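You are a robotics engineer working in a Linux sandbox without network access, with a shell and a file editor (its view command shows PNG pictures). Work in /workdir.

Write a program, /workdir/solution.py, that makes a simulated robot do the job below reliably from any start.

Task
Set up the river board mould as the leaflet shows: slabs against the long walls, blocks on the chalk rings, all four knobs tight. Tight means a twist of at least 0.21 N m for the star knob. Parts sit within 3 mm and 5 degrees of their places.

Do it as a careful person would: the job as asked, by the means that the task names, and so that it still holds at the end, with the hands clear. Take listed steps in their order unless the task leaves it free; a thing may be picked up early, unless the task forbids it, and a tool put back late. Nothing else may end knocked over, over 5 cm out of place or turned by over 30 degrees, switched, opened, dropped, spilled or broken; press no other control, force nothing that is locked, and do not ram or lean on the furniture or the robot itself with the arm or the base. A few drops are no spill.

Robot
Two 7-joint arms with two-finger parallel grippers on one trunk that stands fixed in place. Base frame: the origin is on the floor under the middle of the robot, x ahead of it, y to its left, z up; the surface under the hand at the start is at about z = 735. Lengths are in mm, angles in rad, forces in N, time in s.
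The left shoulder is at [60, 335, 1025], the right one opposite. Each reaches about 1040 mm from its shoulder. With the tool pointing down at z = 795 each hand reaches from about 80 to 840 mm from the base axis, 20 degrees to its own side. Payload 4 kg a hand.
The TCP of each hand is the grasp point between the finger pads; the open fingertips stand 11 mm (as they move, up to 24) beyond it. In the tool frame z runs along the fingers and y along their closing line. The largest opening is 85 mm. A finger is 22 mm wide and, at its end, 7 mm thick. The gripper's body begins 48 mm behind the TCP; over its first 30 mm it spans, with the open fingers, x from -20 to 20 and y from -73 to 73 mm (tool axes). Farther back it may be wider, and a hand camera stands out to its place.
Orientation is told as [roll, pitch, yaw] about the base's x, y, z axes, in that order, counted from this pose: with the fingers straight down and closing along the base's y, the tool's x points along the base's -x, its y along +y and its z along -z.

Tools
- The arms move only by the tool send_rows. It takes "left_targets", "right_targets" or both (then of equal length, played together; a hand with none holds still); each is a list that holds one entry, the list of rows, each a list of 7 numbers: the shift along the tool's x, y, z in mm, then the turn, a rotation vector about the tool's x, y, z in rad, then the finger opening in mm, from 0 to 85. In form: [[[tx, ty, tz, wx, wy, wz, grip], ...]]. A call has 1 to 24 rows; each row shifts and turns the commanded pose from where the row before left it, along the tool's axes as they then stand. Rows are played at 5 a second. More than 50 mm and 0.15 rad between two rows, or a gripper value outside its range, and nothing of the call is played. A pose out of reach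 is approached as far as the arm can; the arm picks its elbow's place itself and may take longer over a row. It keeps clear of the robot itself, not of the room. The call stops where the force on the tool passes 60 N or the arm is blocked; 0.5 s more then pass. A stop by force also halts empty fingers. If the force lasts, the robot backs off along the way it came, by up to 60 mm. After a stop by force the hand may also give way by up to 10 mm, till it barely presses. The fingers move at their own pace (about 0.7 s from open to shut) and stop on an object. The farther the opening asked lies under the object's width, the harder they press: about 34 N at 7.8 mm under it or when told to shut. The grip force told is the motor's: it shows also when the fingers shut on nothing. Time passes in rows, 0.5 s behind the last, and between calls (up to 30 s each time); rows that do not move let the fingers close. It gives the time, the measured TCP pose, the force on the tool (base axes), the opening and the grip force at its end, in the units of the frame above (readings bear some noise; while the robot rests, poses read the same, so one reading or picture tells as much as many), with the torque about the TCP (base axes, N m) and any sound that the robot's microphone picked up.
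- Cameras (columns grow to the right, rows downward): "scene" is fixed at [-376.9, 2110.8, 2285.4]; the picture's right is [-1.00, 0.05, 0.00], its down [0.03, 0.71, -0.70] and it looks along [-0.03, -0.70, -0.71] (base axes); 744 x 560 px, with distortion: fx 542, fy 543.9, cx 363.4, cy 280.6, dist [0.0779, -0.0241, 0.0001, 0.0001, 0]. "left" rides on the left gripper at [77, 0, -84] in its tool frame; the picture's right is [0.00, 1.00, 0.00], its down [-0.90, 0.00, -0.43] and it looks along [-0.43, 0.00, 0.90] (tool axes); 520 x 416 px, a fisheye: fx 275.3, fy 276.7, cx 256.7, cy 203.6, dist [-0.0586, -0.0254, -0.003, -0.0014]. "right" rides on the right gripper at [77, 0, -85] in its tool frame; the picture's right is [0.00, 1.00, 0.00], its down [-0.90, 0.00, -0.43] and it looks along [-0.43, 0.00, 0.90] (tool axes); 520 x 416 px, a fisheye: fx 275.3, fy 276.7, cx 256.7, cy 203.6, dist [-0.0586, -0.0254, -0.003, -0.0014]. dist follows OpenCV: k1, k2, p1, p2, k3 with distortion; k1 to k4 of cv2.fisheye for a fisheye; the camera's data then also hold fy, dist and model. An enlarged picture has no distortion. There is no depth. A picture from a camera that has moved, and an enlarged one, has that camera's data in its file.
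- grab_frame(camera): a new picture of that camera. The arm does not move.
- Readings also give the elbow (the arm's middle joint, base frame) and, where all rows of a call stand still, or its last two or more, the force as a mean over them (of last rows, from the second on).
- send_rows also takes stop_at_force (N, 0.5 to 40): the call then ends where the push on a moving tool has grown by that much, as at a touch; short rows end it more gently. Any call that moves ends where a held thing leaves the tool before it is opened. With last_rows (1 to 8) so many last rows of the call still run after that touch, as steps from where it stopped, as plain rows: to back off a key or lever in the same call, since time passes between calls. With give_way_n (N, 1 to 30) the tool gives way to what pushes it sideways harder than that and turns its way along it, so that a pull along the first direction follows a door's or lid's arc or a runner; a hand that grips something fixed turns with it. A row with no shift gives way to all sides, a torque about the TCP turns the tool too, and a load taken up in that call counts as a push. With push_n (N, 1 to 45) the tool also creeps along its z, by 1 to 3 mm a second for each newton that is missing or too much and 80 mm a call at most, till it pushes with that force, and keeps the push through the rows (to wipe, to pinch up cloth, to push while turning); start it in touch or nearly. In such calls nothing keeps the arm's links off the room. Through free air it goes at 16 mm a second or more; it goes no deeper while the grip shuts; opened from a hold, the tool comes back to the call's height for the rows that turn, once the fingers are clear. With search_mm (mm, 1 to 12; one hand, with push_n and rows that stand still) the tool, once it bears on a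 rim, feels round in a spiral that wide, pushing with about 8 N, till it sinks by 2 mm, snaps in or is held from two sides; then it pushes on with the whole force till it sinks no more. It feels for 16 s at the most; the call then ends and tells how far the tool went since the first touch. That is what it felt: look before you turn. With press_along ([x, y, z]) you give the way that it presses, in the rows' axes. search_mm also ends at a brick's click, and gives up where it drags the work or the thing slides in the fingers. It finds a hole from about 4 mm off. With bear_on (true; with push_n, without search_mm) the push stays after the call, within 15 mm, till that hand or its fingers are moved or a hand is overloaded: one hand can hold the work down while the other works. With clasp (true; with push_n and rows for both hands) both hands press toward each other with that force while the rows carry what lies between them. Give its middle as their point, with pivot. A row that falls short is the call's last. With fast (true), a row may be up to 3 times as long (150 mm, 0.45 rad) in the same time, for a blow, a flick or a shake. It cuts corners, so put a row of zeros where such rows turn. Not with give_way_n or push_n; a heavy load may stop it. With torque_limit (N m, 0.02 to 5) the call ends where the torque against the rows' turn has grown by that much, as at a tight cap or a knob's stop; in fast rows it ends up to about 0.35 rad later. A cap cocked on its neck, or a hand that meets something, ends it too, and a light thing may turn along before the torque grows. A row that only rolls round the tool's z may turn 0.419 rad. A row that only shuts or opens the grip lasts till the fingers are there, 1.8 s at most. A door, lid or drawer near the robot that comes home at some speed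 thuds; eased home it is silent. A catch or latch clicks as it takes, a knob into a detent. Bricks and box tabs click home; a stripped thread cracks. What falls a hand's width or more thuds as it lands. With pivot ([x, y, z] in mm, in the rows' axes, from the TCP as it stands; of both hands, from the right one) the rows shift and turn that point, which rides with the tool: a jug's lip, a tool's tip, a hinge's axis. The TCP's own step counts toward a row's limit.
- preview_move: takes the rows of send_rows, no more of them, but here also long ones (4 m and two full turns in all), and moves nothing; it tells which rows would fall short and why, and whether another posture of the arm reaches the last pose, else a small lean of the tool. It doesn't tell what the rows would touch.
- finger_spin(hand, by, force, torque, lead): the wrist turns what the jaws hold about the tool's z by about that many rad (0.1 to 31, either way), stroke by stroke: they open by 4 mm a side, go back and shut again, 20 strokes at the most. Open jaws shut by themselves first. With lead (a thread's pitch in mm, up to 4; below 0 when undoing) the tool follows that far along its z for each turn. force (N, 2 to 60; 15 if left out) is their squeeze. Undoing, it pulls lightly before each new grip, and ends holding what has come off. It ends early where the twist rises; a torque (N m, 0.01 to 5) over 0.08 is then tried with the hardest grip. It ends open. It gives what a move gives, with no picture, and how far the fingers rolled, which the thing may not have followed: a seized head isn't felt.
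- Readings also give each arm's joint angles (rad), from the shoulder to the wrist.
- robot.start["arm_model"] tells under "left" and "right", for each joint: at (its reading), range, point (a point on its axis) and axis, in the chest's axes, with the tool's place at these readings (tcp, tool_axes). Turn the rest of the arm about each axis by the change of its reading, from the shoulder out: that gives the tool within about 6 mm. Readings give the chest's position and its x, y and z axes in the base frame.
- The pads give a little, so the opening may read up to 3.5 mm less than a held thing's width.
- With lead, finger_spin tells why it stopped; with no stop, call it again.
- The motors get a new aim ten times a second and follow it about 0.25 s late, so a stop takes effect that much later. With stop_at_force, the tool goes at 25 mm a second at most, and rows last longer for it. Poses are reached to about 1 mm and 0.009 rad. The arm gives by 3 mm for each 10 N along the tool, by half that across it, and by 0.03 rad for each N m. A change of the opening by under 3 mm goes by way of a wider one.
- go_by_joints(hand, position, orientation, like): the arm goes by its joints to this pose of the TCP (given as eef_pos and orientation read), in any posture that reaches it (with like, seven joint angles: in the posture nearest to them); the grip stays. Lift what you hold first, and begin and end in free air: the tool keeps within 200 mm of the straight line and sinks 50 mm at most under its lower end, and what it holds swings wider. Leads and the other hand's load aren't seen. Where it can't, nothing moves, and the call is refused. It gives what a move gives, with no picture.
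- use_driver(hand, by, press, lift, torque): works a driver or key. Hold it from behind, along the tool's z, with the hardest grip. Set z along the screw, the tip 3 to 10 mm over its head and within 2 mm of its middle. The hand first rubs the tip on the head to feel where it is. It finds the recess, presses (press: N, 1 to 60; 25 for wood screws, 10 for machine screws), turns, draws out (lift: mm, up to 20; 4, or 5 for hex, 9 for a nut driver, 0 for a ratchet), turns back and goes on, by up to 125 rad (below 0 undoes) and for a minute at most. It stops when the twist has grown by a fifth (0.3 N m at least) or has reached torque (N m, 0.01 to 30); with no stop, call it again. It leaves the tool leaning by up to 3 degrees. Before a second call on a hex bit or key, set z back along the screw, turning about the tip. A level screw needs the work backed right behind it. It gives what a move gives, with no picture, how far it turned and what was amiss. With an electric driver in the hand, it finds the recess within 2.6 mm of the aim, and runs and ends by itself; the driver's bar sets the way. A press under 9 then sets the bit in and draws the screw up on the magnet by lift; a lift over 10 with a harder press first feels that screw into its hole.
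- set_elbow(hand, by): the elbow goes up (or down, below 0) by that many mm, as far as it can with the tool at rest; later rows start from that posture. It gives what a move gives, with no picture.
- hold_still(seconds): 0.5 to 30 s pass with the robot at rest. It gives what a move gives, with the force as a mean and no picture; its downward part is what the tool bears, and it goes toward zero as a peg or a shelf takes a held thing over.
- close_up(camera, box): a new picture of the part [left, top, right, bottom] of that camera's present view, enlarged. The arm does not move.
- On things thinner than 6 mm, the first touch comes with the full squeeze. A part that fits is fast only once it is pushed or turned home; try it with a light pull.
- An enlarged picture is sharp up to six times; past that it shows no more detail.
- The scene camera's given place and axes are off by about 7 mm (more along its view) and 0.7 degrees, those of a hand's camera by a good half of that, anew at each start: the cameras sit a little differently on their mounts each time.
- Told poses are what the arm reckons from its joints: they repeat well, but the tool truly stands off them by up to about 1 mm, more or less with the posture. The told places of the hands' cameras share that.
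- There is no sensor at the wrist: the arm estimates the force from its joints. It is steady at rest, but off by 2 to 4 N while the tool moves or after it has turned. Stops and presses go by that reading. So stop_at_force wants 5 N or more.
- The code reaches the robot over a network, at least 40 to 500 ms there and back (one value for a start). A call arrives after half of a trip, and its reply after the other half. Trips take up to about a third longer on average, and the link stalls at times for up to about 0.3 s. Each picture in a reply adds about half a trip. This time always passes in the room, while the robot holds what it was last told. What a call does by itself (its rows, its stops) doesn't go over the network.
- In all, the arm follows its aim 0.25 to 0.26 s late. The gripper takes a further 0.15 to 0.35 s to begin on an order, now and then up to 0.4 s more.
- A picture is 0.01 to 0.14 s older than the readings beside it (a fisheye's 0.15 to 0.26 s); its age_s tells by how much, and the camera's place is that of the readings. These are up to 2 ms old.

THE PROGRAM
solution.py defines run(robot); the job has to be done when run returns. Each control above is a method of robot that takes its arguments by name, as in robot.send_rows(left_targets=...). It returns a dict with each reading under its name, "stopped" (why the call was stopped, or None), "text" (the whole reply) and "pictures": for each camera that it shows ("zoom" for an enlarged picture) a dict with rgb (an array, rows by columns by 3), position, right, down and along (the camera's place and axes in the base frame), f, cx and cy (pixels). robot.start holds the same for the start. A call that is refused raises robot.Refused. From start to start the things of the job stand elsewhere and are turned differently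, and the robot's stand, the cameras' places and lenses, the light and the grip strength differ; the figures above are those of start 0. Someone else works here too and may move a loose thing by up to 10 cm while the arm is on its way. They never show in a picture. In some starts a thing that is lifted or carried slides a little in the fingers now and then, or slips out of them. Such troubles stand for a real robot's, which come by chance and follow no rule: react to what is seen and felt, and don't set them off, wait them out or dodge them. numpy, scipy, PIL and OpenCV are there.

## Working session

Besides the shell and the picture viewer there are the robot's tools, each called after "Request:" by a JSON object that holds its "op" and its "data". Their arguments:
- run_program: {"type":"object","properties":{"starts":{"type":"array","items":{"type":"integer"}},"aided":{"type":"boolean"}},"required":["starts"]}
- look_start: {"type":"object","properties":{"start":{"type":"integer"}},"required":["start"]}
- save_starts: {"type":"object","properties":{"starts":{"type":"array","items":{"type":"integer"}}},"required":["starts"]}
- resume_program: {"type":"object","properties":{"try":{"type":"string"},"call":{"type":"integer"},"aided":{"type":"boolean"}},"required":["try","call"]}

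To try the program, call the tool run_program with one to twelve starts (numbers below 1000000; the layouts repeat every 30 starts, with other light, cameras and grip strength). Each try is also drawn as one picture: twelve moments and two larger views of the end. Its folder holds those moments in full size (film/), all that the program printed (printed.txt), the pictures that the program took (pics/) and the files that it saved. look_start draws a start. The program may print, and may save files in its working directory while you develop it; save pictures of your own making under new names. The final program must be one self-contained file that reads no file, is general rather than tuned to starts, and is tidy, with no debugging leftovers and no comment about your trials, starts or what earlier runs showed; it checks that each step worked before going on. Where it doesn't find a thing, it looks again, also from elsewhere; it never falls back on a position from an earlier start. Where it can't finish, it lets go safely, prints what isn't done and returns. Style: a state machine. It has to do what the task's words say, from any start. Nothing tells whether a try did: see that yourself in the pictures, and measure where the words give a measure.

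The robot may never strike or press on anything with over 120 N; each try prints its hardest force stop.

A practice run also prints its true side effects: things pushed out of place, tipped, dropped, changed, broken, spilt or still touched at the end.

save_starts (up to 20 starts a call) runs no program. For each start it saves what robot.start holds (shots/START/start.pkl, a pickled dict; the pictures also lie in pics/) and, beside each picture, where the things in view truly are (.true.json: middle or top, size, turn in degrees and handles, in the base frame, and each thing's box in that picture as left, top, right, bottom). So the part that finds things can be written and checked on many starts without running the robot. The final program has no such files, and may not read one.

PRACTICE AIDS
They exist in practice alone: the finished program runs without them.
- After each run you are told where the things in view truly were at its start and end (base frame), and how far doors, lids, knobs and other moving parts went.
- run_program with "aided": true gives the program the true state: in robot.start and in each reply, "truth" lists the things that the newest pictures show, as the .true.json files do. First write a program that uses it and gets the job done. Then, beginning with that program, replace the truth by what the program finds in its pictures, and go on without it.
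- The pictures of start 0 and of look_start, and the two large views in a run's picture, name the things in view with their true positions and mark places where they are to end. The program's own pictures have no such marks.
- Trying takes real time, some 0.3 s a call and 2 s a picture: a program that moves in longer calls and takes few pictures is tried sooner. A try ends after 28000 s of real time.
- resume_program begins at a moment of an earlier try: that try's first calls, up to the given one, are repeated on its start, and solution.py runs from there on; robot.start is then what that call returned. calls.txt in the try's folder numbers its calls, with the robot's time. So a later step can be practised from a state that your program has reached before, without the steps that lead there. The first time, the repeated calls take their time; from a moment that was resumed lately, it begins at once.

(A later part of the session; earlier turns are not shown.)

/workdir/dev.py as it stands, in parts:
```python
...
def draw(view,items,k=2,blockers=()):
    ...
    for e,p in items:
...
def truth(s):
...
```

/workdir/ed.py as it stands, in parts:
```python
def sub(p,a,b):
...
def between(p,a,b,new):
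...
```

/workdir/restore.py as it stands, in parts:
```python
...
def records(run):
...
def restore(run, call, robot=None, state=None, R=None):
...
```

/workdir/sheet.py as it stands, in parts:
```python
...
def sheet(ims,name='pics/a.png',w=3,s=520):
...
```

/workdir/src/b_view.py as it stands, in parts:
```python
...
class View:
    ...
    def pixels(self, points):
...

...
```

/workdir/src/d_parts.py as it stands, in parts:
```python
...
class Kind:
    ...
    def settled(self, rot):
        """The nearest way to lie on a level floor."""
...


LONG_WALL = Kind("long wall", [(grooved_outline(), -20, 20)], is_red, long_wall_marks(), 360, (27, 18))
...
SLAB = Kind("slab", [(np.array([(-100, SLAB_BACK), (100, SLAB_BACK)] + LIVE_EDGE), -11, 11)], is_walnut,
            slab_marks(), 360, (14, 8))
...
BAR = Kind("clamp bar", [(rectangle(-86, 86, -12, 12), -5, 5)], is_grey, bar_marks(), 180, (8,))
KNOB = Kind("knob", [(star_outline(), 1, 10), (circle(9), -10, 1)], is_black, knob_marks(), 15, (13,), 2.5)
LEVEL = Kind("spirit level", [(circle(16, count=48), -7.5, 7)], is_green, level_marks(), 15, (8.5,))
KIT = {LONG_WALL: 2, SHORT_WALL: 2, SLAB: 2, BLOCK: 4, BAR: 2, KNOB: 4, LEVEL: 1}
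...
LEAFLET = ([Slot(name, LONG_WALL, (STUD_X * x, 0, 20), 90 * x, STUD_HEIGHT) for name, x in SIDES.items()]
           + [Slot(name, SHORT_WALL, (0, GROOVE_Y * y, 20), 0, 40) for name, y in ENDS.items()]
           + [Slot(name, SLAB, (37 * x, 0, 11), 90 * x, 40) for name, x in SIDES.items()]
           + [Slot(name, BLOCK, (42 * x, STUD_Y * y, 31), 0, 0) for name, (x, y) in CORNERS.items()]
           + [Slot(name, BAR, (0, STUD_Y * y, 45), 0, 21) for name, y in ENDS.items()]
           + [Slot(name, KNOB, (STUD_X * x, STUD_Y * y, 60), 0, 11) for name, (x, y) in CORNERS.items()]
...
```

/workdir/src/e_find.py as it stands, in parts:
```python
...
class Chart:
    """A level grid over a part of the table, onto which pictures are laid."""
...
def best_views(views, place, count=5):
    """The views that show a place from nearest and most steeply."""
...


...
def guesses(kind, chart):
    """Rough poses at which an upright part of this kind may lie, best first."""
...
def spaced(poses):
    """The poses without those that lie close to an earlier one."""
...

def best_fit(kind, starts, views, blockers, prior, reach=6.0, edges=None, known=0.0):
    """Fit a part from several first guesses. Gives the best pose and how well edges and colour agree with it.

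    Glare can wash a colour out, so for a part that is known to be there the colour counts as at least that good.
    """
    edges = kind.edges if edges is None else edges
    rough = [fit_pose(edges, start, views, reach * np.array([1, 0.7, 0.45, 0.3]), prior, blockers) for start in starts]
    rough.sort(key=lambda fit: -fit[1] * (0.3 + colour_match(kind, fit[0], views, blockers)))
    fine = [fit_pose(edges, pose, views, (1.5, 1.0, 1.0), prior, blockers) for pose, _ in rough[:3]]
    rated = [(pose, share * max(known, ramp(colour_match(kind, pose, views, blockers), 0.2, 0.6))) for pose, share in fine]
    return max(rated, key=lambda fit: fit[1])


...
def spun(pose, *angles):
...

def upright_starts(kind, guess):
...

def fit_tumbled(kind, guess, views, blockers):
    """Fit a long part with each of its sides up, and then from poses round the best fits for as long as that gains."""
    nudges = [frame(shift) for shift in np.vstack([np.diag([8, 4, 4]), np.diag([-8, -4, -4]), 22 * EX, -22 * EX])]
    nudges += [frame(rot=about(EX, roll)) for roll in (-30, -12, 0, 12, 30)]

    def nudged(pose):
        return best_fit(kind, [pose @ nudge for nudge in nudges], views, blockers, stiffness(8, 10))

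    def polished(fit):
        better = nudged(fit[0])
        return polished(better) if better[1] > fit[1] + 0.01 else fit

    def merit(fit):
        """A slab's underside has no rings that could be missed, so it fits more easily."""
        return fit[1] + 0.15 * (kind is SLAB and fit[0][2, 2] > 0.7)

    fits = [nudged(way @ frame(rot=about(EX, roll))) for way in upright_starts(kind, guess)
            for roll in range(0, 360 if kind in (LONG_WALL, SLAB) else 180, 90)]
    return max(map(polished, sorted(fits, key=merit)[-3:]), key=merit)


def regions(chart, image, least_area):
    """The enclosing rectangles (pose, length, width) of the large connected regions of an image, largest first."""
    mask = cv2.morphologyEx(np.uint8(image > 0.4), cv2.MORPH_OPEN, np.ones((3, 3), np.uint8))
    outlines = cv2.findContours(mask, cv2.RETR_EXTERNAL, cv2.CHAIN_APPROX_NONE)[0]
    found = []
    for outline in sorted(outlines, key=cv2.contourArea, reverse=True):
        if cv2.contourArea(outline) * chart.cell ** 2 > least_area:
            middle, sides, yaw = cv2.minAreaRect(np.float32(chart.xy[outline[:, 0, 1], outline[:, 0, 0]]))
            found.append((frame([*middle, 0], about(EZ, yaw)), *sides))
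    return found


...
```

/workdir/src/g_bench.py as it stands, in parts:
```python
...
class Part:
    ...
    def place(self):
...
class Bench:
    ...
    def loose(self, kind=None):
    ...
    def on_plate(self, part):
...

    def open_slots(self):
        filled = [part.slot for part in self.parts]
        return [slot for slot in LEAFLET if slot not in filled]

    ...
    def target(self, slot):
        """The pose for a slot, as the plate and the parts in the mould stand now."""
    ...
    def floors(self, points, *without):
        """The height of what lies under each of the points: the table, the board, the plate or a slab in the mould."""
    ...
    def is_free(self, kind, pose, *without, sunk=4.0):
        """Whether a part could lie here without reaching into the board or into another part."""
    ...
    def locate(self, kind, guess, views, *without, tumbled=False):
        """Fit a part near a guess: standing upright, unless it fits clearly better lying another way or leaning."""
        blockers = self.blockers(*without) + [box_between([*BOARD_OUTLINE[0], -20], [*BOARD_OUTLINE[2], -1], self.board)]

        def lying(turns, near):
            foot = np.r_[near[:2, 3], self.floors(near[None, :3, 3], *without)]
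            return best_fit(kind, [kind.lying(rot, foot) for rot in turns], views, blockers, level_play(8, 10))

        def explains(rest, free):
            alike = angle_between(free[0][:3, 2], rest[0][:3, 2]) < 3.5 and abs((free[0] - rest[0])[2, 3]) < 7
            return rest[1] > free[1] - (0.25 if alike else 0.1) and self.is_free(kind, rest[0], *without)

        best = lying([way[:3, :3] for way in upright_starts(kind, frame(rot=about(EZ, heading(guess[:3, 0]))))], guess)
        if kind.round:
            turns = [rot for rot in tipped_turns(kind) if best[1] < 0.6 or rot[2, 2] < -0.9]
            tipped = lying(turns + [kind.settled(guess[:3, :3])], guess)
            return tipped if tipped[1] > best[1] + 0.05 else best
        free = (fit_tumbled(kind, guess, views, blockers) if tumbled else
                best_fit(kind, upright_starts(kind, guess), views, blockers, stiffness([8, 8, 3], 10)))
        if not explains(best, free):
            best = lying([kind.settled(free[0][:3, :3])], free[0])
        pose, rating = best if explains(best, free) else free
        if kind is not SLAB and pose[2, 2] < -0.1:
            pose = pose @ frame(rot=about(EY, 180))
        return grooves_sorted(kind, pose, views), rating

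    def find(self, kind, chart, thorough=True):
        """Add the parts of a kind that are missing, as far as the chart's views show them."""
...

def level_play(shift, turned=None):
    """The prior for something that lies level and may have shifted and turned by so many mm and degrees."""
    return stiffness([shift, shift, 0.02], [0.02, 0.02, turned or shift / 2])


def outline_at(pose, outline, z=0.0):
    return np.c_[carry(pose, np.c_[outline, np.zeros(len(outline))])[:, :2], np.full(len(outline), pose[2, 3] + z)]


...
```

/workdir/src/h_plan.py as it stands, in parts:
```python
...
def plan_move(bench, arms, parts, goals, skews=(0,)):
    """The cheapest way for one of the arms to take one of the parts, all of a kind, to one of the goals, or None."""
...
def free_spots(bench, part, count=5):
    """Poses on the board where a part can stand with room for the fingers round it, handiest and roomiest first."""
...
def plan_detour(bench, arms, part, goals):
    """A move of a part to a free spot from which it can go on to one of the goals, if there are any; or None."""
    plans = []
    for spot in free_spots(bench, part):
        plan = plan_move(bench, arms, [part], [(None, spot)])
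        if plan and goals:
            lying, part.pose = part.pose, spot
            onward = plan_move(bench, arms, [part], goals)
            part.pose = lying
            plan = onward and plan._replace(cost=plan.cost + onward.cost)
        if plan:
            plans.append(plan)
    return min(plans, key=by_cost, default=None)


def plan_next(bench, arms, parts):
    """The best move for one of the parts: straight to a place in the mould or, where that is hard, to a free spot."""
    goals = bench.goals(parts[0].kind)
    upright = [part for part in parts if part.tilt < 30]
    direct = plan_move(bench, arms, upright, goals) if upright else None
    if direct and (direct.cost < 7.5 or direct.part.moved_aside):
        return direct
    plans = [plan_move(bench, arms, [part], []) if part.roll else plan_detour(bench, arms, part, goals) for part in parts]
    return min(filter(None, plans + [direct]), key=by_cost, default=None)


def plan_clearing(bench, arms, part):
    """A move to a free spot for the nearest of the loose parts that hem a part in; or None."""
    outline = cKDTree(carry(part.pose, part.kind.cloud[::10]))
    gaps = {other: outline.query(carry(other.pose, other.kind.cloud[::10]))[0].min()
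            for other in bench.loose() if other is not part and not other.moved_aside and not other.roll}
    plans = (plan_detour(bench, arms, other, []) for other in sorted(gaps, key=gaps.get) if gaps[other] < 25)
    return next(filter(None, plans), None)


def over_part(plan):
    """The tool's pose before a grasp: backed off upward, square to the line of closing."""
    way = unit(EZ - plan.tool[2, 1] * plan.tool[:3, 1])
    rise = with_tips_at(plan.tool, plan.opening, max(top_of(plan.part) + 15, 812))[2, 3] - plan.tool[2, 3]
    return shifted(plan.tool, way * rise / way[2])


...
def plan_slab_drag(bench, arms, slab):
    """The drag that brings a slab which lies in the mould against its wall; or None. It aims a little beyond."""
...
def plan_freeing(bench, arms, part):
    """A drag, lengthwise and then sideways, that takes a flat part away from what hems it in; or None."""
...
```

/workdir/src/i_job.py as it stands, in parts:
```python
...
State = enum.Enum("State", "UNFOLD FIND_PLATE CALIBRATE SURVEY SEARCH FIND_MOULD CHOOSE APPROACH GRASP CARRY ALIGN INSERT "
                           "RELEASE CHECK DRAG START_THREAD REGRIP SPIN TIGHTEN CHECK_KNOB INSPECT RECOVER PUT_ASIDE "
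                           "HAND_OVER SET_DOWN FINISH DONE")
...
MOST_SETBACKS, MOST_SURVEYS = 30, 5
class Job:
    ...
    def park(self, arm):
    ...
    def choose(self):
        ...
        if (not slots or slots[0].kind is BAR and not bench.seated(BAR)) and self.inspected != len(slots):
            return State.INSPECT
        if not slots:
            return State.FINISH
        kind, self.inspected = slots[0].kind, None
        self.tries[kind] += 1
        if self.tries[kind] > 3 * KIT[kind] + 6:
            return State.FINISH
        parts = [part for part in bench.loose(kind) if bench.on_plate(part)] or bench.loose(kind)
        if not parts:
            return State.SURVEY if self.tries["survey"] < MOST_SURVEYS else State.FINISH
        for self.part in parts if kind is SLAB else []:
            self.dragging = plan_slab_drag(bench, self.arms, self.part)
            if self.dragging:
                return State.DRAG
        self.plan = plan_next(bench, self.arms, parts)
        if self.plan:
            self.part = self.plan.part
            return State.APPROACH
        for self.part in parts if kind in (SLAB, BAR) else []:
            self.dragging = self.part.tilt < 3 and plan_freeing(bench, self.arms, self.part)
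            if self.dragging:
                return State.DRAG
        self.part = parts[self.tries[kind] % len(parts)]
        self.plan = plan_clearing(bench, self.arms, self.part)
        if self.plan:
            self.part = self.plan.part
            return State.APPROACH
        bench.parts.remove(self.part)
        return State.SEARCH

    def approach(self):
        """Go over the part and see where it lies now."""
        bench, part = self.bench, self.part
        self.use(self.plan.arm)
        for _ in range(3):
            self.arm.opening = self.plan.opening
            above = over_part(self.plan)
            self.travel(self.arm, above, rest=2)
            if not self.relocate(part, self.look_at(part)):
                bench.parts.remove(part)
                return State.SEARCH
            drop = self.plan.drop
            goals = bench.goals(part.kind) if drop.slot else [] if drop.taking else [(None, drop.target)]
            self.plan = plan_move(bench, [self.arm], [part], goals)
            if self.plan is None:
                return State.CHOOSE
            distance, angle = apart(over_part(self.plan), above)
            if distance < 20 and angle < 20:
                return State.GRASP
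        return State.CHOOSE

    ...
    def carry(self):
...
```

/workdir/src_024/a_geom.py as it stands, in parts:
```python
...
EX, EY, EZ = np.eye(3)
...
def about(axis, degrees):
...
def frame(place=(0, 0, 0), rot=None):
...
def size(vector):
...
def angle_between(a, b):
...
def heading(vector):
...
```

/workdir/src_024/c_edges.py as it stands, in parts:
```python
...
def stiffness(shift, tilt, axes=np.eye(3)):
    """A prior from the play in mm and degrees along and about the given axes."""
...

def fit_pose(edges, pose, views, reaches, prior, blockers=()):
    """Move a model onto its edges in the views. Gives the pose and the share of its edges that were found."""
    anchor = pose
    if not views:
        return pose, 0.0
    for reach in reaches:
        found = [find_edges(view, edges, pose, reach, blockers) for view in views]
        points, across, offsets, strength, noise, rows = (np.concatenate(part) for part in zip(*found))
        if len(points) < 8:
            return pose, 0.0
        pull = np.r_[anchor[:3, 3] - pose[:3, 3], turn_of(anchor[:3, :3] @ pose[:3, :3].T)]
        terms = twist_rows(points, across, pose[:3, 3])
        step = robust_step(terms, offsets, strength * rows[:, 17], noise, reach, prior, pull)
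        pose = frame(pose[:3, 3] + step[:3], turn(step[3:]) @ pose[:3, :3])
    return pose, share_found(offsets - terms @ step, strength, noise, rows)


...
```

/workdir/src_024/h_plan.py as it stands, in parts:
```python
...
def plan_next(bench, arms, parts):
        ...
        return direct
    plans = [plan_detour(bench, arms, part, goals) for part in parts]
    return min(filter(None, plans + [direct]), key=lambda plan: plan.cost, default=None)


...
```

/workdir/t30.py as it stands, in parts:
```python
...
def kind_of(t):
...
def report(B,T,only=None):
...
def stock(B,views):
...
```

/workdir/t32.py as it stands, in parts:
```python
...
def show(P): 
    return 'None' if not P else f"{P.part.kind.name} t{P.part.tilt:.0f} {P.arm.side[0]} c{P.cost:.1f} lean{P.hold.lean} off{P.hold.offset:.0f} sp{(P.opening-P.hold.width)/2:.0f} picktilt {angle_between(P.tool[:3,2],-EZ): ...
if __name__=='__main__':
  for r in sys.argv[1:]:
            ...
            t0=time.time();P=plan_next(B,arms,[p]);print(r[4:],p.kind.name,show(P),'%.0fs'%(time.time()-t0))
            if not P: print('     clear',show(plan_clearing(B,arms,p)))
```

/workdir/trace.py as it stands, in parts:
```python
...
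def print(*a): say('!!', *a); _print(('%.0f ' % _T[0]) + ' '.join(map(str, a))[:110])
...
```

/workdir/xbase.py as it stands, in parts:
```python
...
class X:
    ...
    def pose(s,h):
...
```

```bash
cd /workdir; cat > e1.py <<'EOF'
from ed import *
between('src/i_job.py','        parts = [part for part in bench.loose(kind) if bench.on_plate','    def approach','''        parts = [part for part in bench.loose(kind) if bench.on_plate(part)] or bench.loose(kind)
        if not parts:
            return State.SURVEY if self.tries["survey"] < MOST_SURVEYS else State.FINISH
        return self.choose_move(parts)

    def choose_move(self, parts):
        """Find the move that brings one of these parts on, or that clears the way for it."""
        bench, arms, kind = self.bench, self.arms, parts[0].kind
        for self.part in parts if kind is SLAB else []:
            self.dragging = plan_slab_drag(bench, arms, self.part)
            if self.dragging:
                return State.DRAG
        self.part = parts[self.tries[kind] % len(parts)]
        strays = [part for part in bench.loose() if part.kind is not kind and bench.on_plate(part)]
        self.plan = plan_away(bench, arms, strays) or plan_next(bench, arms, parts)
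        if self.plan is None and kind in (SLAB, BAR) and self.part.tilt < 3:
            self.dragging = plan_freeing(bench, arms, self.part)
            if self.dragging:
                return State.DRAG
        self.plan = self.plan or plan_away(bench, arms, bench.hemming(self.part))
        if self.plan is None:
            bench.parts.remove(self.part)
            return State.SEARCH
        self.part = self.plan.part
        return State.APPROACH

''')
between('src/h_plan.py','def plan_clearing','def over_part','''def plan_away(bench, arms, parts):
    """A move to a free spot for the first of these parts that can be moved; or None."""
    return next(filter(None, (plan_detour(bench, arms, part, []) for part in parts)), None)


''')
sub('src/h_plan.py','''    plans = []
    for spot in free_spots(bench, part):''','''    if part.roll:
        return plan_move(bench, arms, [part], [])
    plans = []
    for spot in free_spots(bench, part):''')
sub('src/h_plan.py','[plan_move(bench, arms, [part], []) if part.roll else plan_detour(bench, arms, part, goals) for part in parts]','[plan_detour(bench, arms, part, goals) for part in parts]')
sub('src/g_bench.py','''    def open_slots(self):''','''    def hemming(self, part):
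        """The loose parts close beside a part, nearest first."""
        surface = cKDTree(carry(part.pose, part.kind.cloud[::10]))
        gaps = {other: surface.query(carry(other.pose, other.kind.cloud[::10]))[0].min()
                for other in self.loose() if other is not part}
        return [other for other in sorted(gaps, key=lambda other: (other.moved_aside, gaps[other])) if gaps[other] < 25]

    def open_slots(self):''')
sub('t32.py','plan_clearing(B,arms,p)','plan_away(B,arms,B.hemming(p))')
EOF
python e1.py; python build.py trace.py; ls pics/bench_* | wc -l; cat > t33.py <<'EOF'
from t32 import *
for r in sys.argv[1:]:
    R=records(r);call=[l['call'] for l in R if l['kind']=='job' and l['state']=='CHOOSE'][0]
    job,_,_=restore(r,call,state='CHOOSE',R=R);B=job.bench;t0=time.time();stock(B,job.views);t0=time.time()-t0;[park(a) for a in job.arms]
    print(r,'%.0fs'%t0,len(B.parts),report(B,truth(int(r.split('start')[1]))))
    for sl in LEAFLET[:14]:
        if B.loose(sl.kind): p=B.loose(sl.kind)[0];p.pose=B.target(sl);p.slot=sl
    for p in B.loose():
        if p.tilt>10: t0=time.time();print('    ',p.place.round(),p.pose[:3,2],show(plan_next(B,job.arms,[p])),'%.0fs'%(time.time()-t0))
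EOF
python t33.py 024_start137 024_start139 021_start121 021_start120 & python t33.py 024_start140 024_start142 021_start122 021_start129 > a.txt; wait; cat a.txt
```

```text
2332 lines
10
024_start137 57s 16 ['clamp bar r0.70 d[-1.  1. -1.] tilt 11/13', 'knob r0.63 d[  73. -106.   14.] tilt 0/90', 'knob r0.50 d[-4.  2. -0.] tilt 90/90', 'MISSED star knob 0']
     [ 429. -127.  749.] [-0.97 -0.26  0.  ] knob t90 l c14.0 lean75 off0 sp8 picktilt 15 -> [540. -15. 778.] z[ 0.61  0.61 -0.5 ] c0.9 2s
024_start139 34s 17 ['knob r0.56 d[  12. -121.   -0.] tilt 0/0', 'spirit level r0.66 d[ 0. -1. -0.] tilt 90/90']
     [ 287. -229.  751.] [-1.   -0.02 -0.  ] spirit level t90 l c11.0 lean90 off0 sp8 picktilt 0 -> [386.  62. 781.] z[ 0.22  0.84 -0.5 ] c2.6 2s
024_start140 33s 17 ['slab r0.81 d[-0. -3. -0.] tilt 0/0', 'slab r0.73 d[-0. -2. -0.] tilt 0/0', 'knob r0.62 d[ 1.  1. -0.] tilt 90/90', 'knob r0.62 d[ -34. -103.  -14.] tilt 90/0']
     [ 339. -209.  749.] [-0.97 -0.23  0.  ] knob t90 l c17.4 lean75 off0 sp1 picktilt 15 -> [440.  -5. 778.] z[ 0.61  0.61 -0.5 ] c1.6 2s
024_start142 46s 17 ['knob r0.62 d[ 1.  1. -0.] tilt 90/90', 'knob r0.60 d[ -1. -92.  -0.] tilt 0/0']
021_start122 38s 17 ['clamp bar r0.64 d[-1. -0. -0.] tilt 9/10', 'knob r0.63 d[-25. -85.  -0.] tilt 0/0', 'knob r0.40 d[-7. -5. -0.] tilt 90/90']
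     [377. 145. 749.] [-0.9   0.44  0.  ] knob t90 r c15.7 lean75 off0 sp6 picktilt 15 -> [487.  82. 778.] z[ 0.75 -0.43 -0.5 ] c1.0 2sTraceback (most recent call last):
  File "/workdir/t33.py", line 3, in <module>
    R=records(r);call=[l['call'] for l in R if l['kind']=='job' and l['state']=='CHOOSE'][0]
                      ~~~~~~~~~~~~~~~~~~~~~~~~~~~~~~~~~~~~~~~~~~~~~~~~~~~~~~~~~~~~~~~~~~~^^^
IndexError: list index out of range
Traceback (most recent call last):
  File "/workdir/t33.py", line 3, in <module>
    R=records(r);call=[l['call'] for l in R if l['kind']=='job' and l['state']=='CHOOSE'][0]
                      ~~~~~~~~~~~~~~~~~~~~~~~~~~~~~~~~~~~~~~~~~~~~~~~~~~~~~~~~~~~~~~~~~~~^^^
IndexError: list index out of range
```

```bash
cd /workdir; cat > t34.py <<'EOF'
from t32 import *
def first(r):
    R=records(r);call=[l['call'] for l in R if l['kind']=='job' and l['state']=='CHOOSE'][0]
    job,_,_=restore(r,call,state='CHOOSE',R=R);B=job.bench;B.parts=[p for p in B.parts if p.kind not in (KNOB,LEVEL)]
    return job,B,Chart(job.views,B.plate[:2,3]-(265,540),B.plate[:2,3]+(200,560),3.0)
def crop(v,items,c,k=5,h=150):
    im=draw(v,items,k);c=(v.pixels(np.array(c)[None])[0]*k).astype(int);im=np.pad(im,((h,h),(h,h),(0,0)));im=im[c[1]:c[1]+2*h,c[0]:c[0]+2*h]
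    return (255*(im/255.)**.6).astype(np.uint8)
if __name__=='__main__':
  ims=[]
  for r in sys.argv[1:]:
    job,B,ch=first(r);G=spaced([g for g in guesses(KNOB,ch) if B.is_free(KNOB,g,sunk=10)]);print(r,len(G),[tuple(g[:3,3].round().astype(int).tolist()) for g in G[:10]])
    B.find(KNOB,ch);print('  found',[(*p.place.round().astype(int).tolist(),round(p.tilt),float(round(p.rating,2))) for p in B.loose(KNOB)]);print('  true',[(*t['centre'],t.get('tilt',0)) for t in truth(int(r.split('start')[1])) if 'knob' in t['name']])
    for p in B.loose(KNOB):
        if p.tilt>10: ims+=[crop(v,[(KNOB.edges[::3],p.pose)],p.place) for v in best_views(job.views,p.place,4)]
  sheet(ims,w=4,s=300)
EOF
python t34.py 024_start137 024_start140 021_start122
```

```text
024_start137 24 [(488, -19, 763), (428, -127, 748), (506, -235, 763), (428, 491, 779), (425, -505, 763), (455, 53, 763), (428, 332, 779), (425, 353, 763), (425, 443, 748), (425, 374, 748)]
  found [(506, -235, 763, 0, 0.63), (487, -20, 763, 0, 0.54), (429, -127, 749, 90, 0.5)]
  true [(433.0, -129.0, 749.0, 90), (457.0, 51.0, 763.0, 0), (488.0, -21.0, 763.0, 0)]
024_start140 29 [(390, 111, 763), (372, -105, 763), (327, 33, 748), (339, -210, 748), (324, -183, 779), (327, -411, 779), (324, 540, 763), (324, -465, 748), (324, -390, 797), (321, -243, 797)]
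  found [(373, -107, 763, 0, 0.64), (330, 34, 749, 90, 0.62), (339, -209, 749, 90, 0.62), (392, 110, 763, 0, 0.61)]
  true [(329.0, 33.0, 749.0, 90), (373.0, -106.0, 763.0, 0), (391.0, 110.0, 763.0, 0)]
021_start122 24 [(437, -38, 763), (413, -125, 763), (413, 13, 763), (377, 145, 748), (374, 115, 797), (374, 541, 763), (374, -452, 763), (374, -185, 748), (371, -254, 748), (371, -200, 779)]
  found [(413, -122, 763, 0, 0.63), (414, 16, 763, 0, 0.6), (437, -37, 763, 0, 0.59), (377, 145, 749, 90, 0.4)]
  true [(384.0, 150.0, 749.0, 90), (415.0, 16.0, 763.0, 0), (438.0, -37.0, 763.0, 0)]
```

View /workdir/pics/a.png

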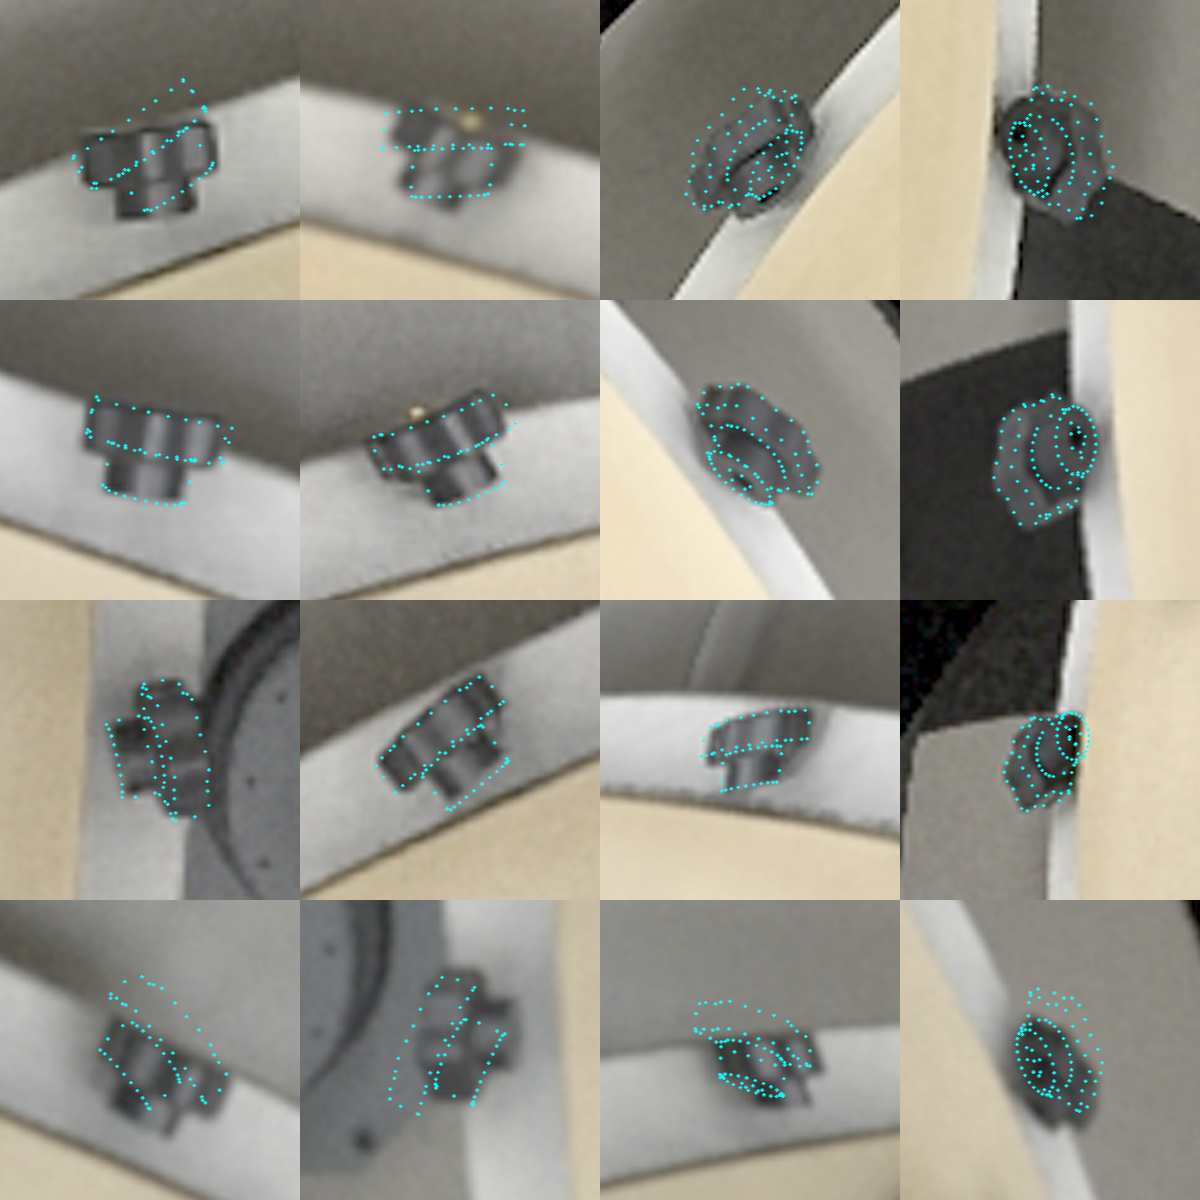

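```bash
cd /workdir; cat > e1.py <<'EOF'
from ed import *
between('src/e_find.py','def fit_tumbled','def regions','''def polished(fit, again):
    """A fit, made again from round its own result for as long as that gains."""
    better = again(fit[0])
    return polished(better, again) if better[1] > fit[1] + 0.01 else fit


def fit_tipped(kind, starts, views, blockers):
    """Fit a round part that does not stand upright."""
    def nudged(pose):
        ways = [frame(pose[:3, 3] + shift, about(EZ, yaw) @ pose[:3, :3])
                for shift in (0 * EX, 5 * EX, -5 * EX, 5 * EY, -5 * EY) for yaw in (-25, 0, 25)]
        return best_fit(kind, ways + spun(pose, 30), views, blockers, level_play(8, 10), 4.0)

    fit = best_fit(kind, starts, views, blockers, level_play(8, 10))
    return polished(fit, nudged) if fit[1] > 0.25 and fit[0][2, 2] < 0.9 else fit


def fit_tumbled(kind, guess, views, blockers):
    """Fit a long part that may lie with any of its sides up."""
    nudges = [frame(shift) for shift in np.vstack([np.diag([8, 4, 4]), np.diag([-8, -4, -4]), 22 * EX, -22 * EX])]
    nudges += [frame(rot=about(EX, roll)) for roll in (-30, -12, 0, 12, 30)]

    def nudged(pose):
        return best_fit(kind, [pose @ nudge for nudge in nudges], views, blockers, stiffness(8, 10))

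    def merit(fit):
        """A slab's underside has no rings that could be missed, so it fits more easily."""
        return fit[1] + 0.15 * (kind is SLAB and fit[0][2, 2] > 0.7)

    fits = [nudged(way @ frame(rot=about(EX, roll))) for way in upright_starts(kind, guess)
            for roll in range(0, 360 if kind in (LONG_WALL, SLAB) else 180, 90)]
    return max((polished(fit, nudged) for fit in sorted(fits, key=merit)[-3:]), key=merit)


''')
between('src/e_find.py','def level_play' if 0 else 'def best_fit(kind, starts','def best_fit(kind, starts','def best_fit(kind, starts') if 0 else None
sub('src/g_bench.py','''            foot = np.r_[near[:2, 3], self.floors(near[None, :3, 3], *without)]
            return best_fit(kind, [kind.lying(rot, foot) for rot in turns], views, blockers, level_play(8, 10))
''','''            return [kind.lying(rot, np.r_[near[:2, 3], self.floors(near[None, :3, 3], *without)]) for rot in turns]
''')
sub('src/g_bench.py','''        best = lying([way[:3, :3] for way in upright_starts(kind, frame(rot=about(EZ, heading(guess[:3, 0]))))], guess)
''','''        upright, = lying([about(EZ, heading(guess[:3, 0]))], guess)
        best = best_fit(kind, upright_starts(kind, upright), views, blockers, level_play(8, 10))
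''')
sub('src/g_bench.py','tipped = lying(turns + [kind.settled(guess[:3, :3])], guess)','tipped = fit_tipped(kind, lying(turns + [kind.settled(guess[:3, :3])], guess), views, blockers)')
sub('src/g_bench.py','best = lying([kind.settled(free[0][:3, :3])], free[0])','best = best_fit(kind, lying([kind.settled(free[0][:3, :3])], free[0]), views, blockers, level_play(8, 10))')
between('src/g_bench.py','def level_play','def outline_at','')
sub('src/c_edges.py','def fit_pose(','''def level_play(shift, turned=None):
    """The prior for something that lies level and may have shifted and turned by so many mm and degrees."""
    return stiffness([shift, shift, 0.02], [0.02, 0.02, turned or shift / 2])


def fit_pose(''')
EOF
python e1.py; cat > t35.py <<'EOF'
from t34 import *
for r in sys.argv[1:]:
    job,B,ch=first(r);t0=time.time();o=[]
    for k in (KNOB,LEVEL):
        for g in spaced([g for g in guesses(k,ch) if B.is_free(k,g,sunk=10)])[:KIT[k]+5]:
            p,q=B.locate(k,g,best_views(job.views,g[:3,3],4));T=[t for t in truth(int(r.split('start')[1])) if kind_of(t) is k]
            d,t=min((size(p[:3,3]-t['centre']),t.get('tilt',0)) for t in T) if T else (99,0);tl=angle_between(p[:3,2],EZ)
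            if d<20: o.append(f'{k.name[0]}{q:.2f}/d{d:.0f}'+(f'/t{tl:.0f}:{t}' if tl>1 or t else ''))
            elif q>0.33: o.append(f'[{k.name[0]}{q:.2f} t{tl:.0f} {p[0,3]:.0f},{p[1,3]:.0f}]')
    print(r[9:],'%.0fs'%(time.time()-t0),*o,flush=True)
EOF
python t35.py 024_start137 024_start139 021_start120 024_start132 024_start133 021_start131 & python t35.py 024_start140 024_start142 021_start122 024_start134 024_start135 024_start136 > a.txt; wait; cat a.txt
```

```text
137 27s k0.54/d1 k0.63/d1/t90:90 [k0.63 t0 506,-235] k0.43/d15/t90:0 s0.68/d1
139 22s [k0.56 t0 350,-158] k0.57/d1 k0.61/d1 k0.65/d1 [k0.41 t90 271,-245] s0.67/d1/t90:90
120 27s k0.58/d1 [k0.52 t0 368,-244] k0.53/d2 k0.58/d1 s0.74/d0/t90:90
132 22s k0.54/d2 [k0.52 t0 388,-4] k0.53/d3 k0.51/d0 s0.52/d1
133 23s k0.59/d1 k0.48/d1 [k0.52 t0 310,-19] k0.54/d1 s0.42/d1/t90:47
131 24s k0.62/d1 k0.65/d0/t57:57 [k0.61 t0 360,-236] k0.66/d1 [k0.36 t90 326,-259] [k0.36 t90 326,-247] s0.64/d1
140 27s k0.61/d1 k0.64/d1 k0.62/d1/t90:90 [k0.62 t90 339,-209] [k0.46 t90 324,-196] s0.76/d1
142 20s k0.60/d0 k0.62/d2/t90:90 k0.59/d1 [k0.60 t0 309,-179] [k0.41 t90 270,-269] s0.67/d1
122 21s k0.59/d1 [k0.63 t0 413,-122] k0.60/d1 k0.54/d1/t90:90 [k0.34 t90 373,-252] s0.57/d1
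134 18s k0.58/d2 k0.60/d1 k0.49/d1 [k0.53 t0 356,-141] s0.54/d1
135 22s k0.57/d2 k0.59/d2 k0.54/d2 [k0.57 t0 398,2] [k0.34 t90 317,-119] s0.57/d2
136 20s k0.65/d1 k0.55/d1 [k0.55 t0 370,-209] k0.58/d1 [k0.36 t57 315,-253] s0.59/d1
```

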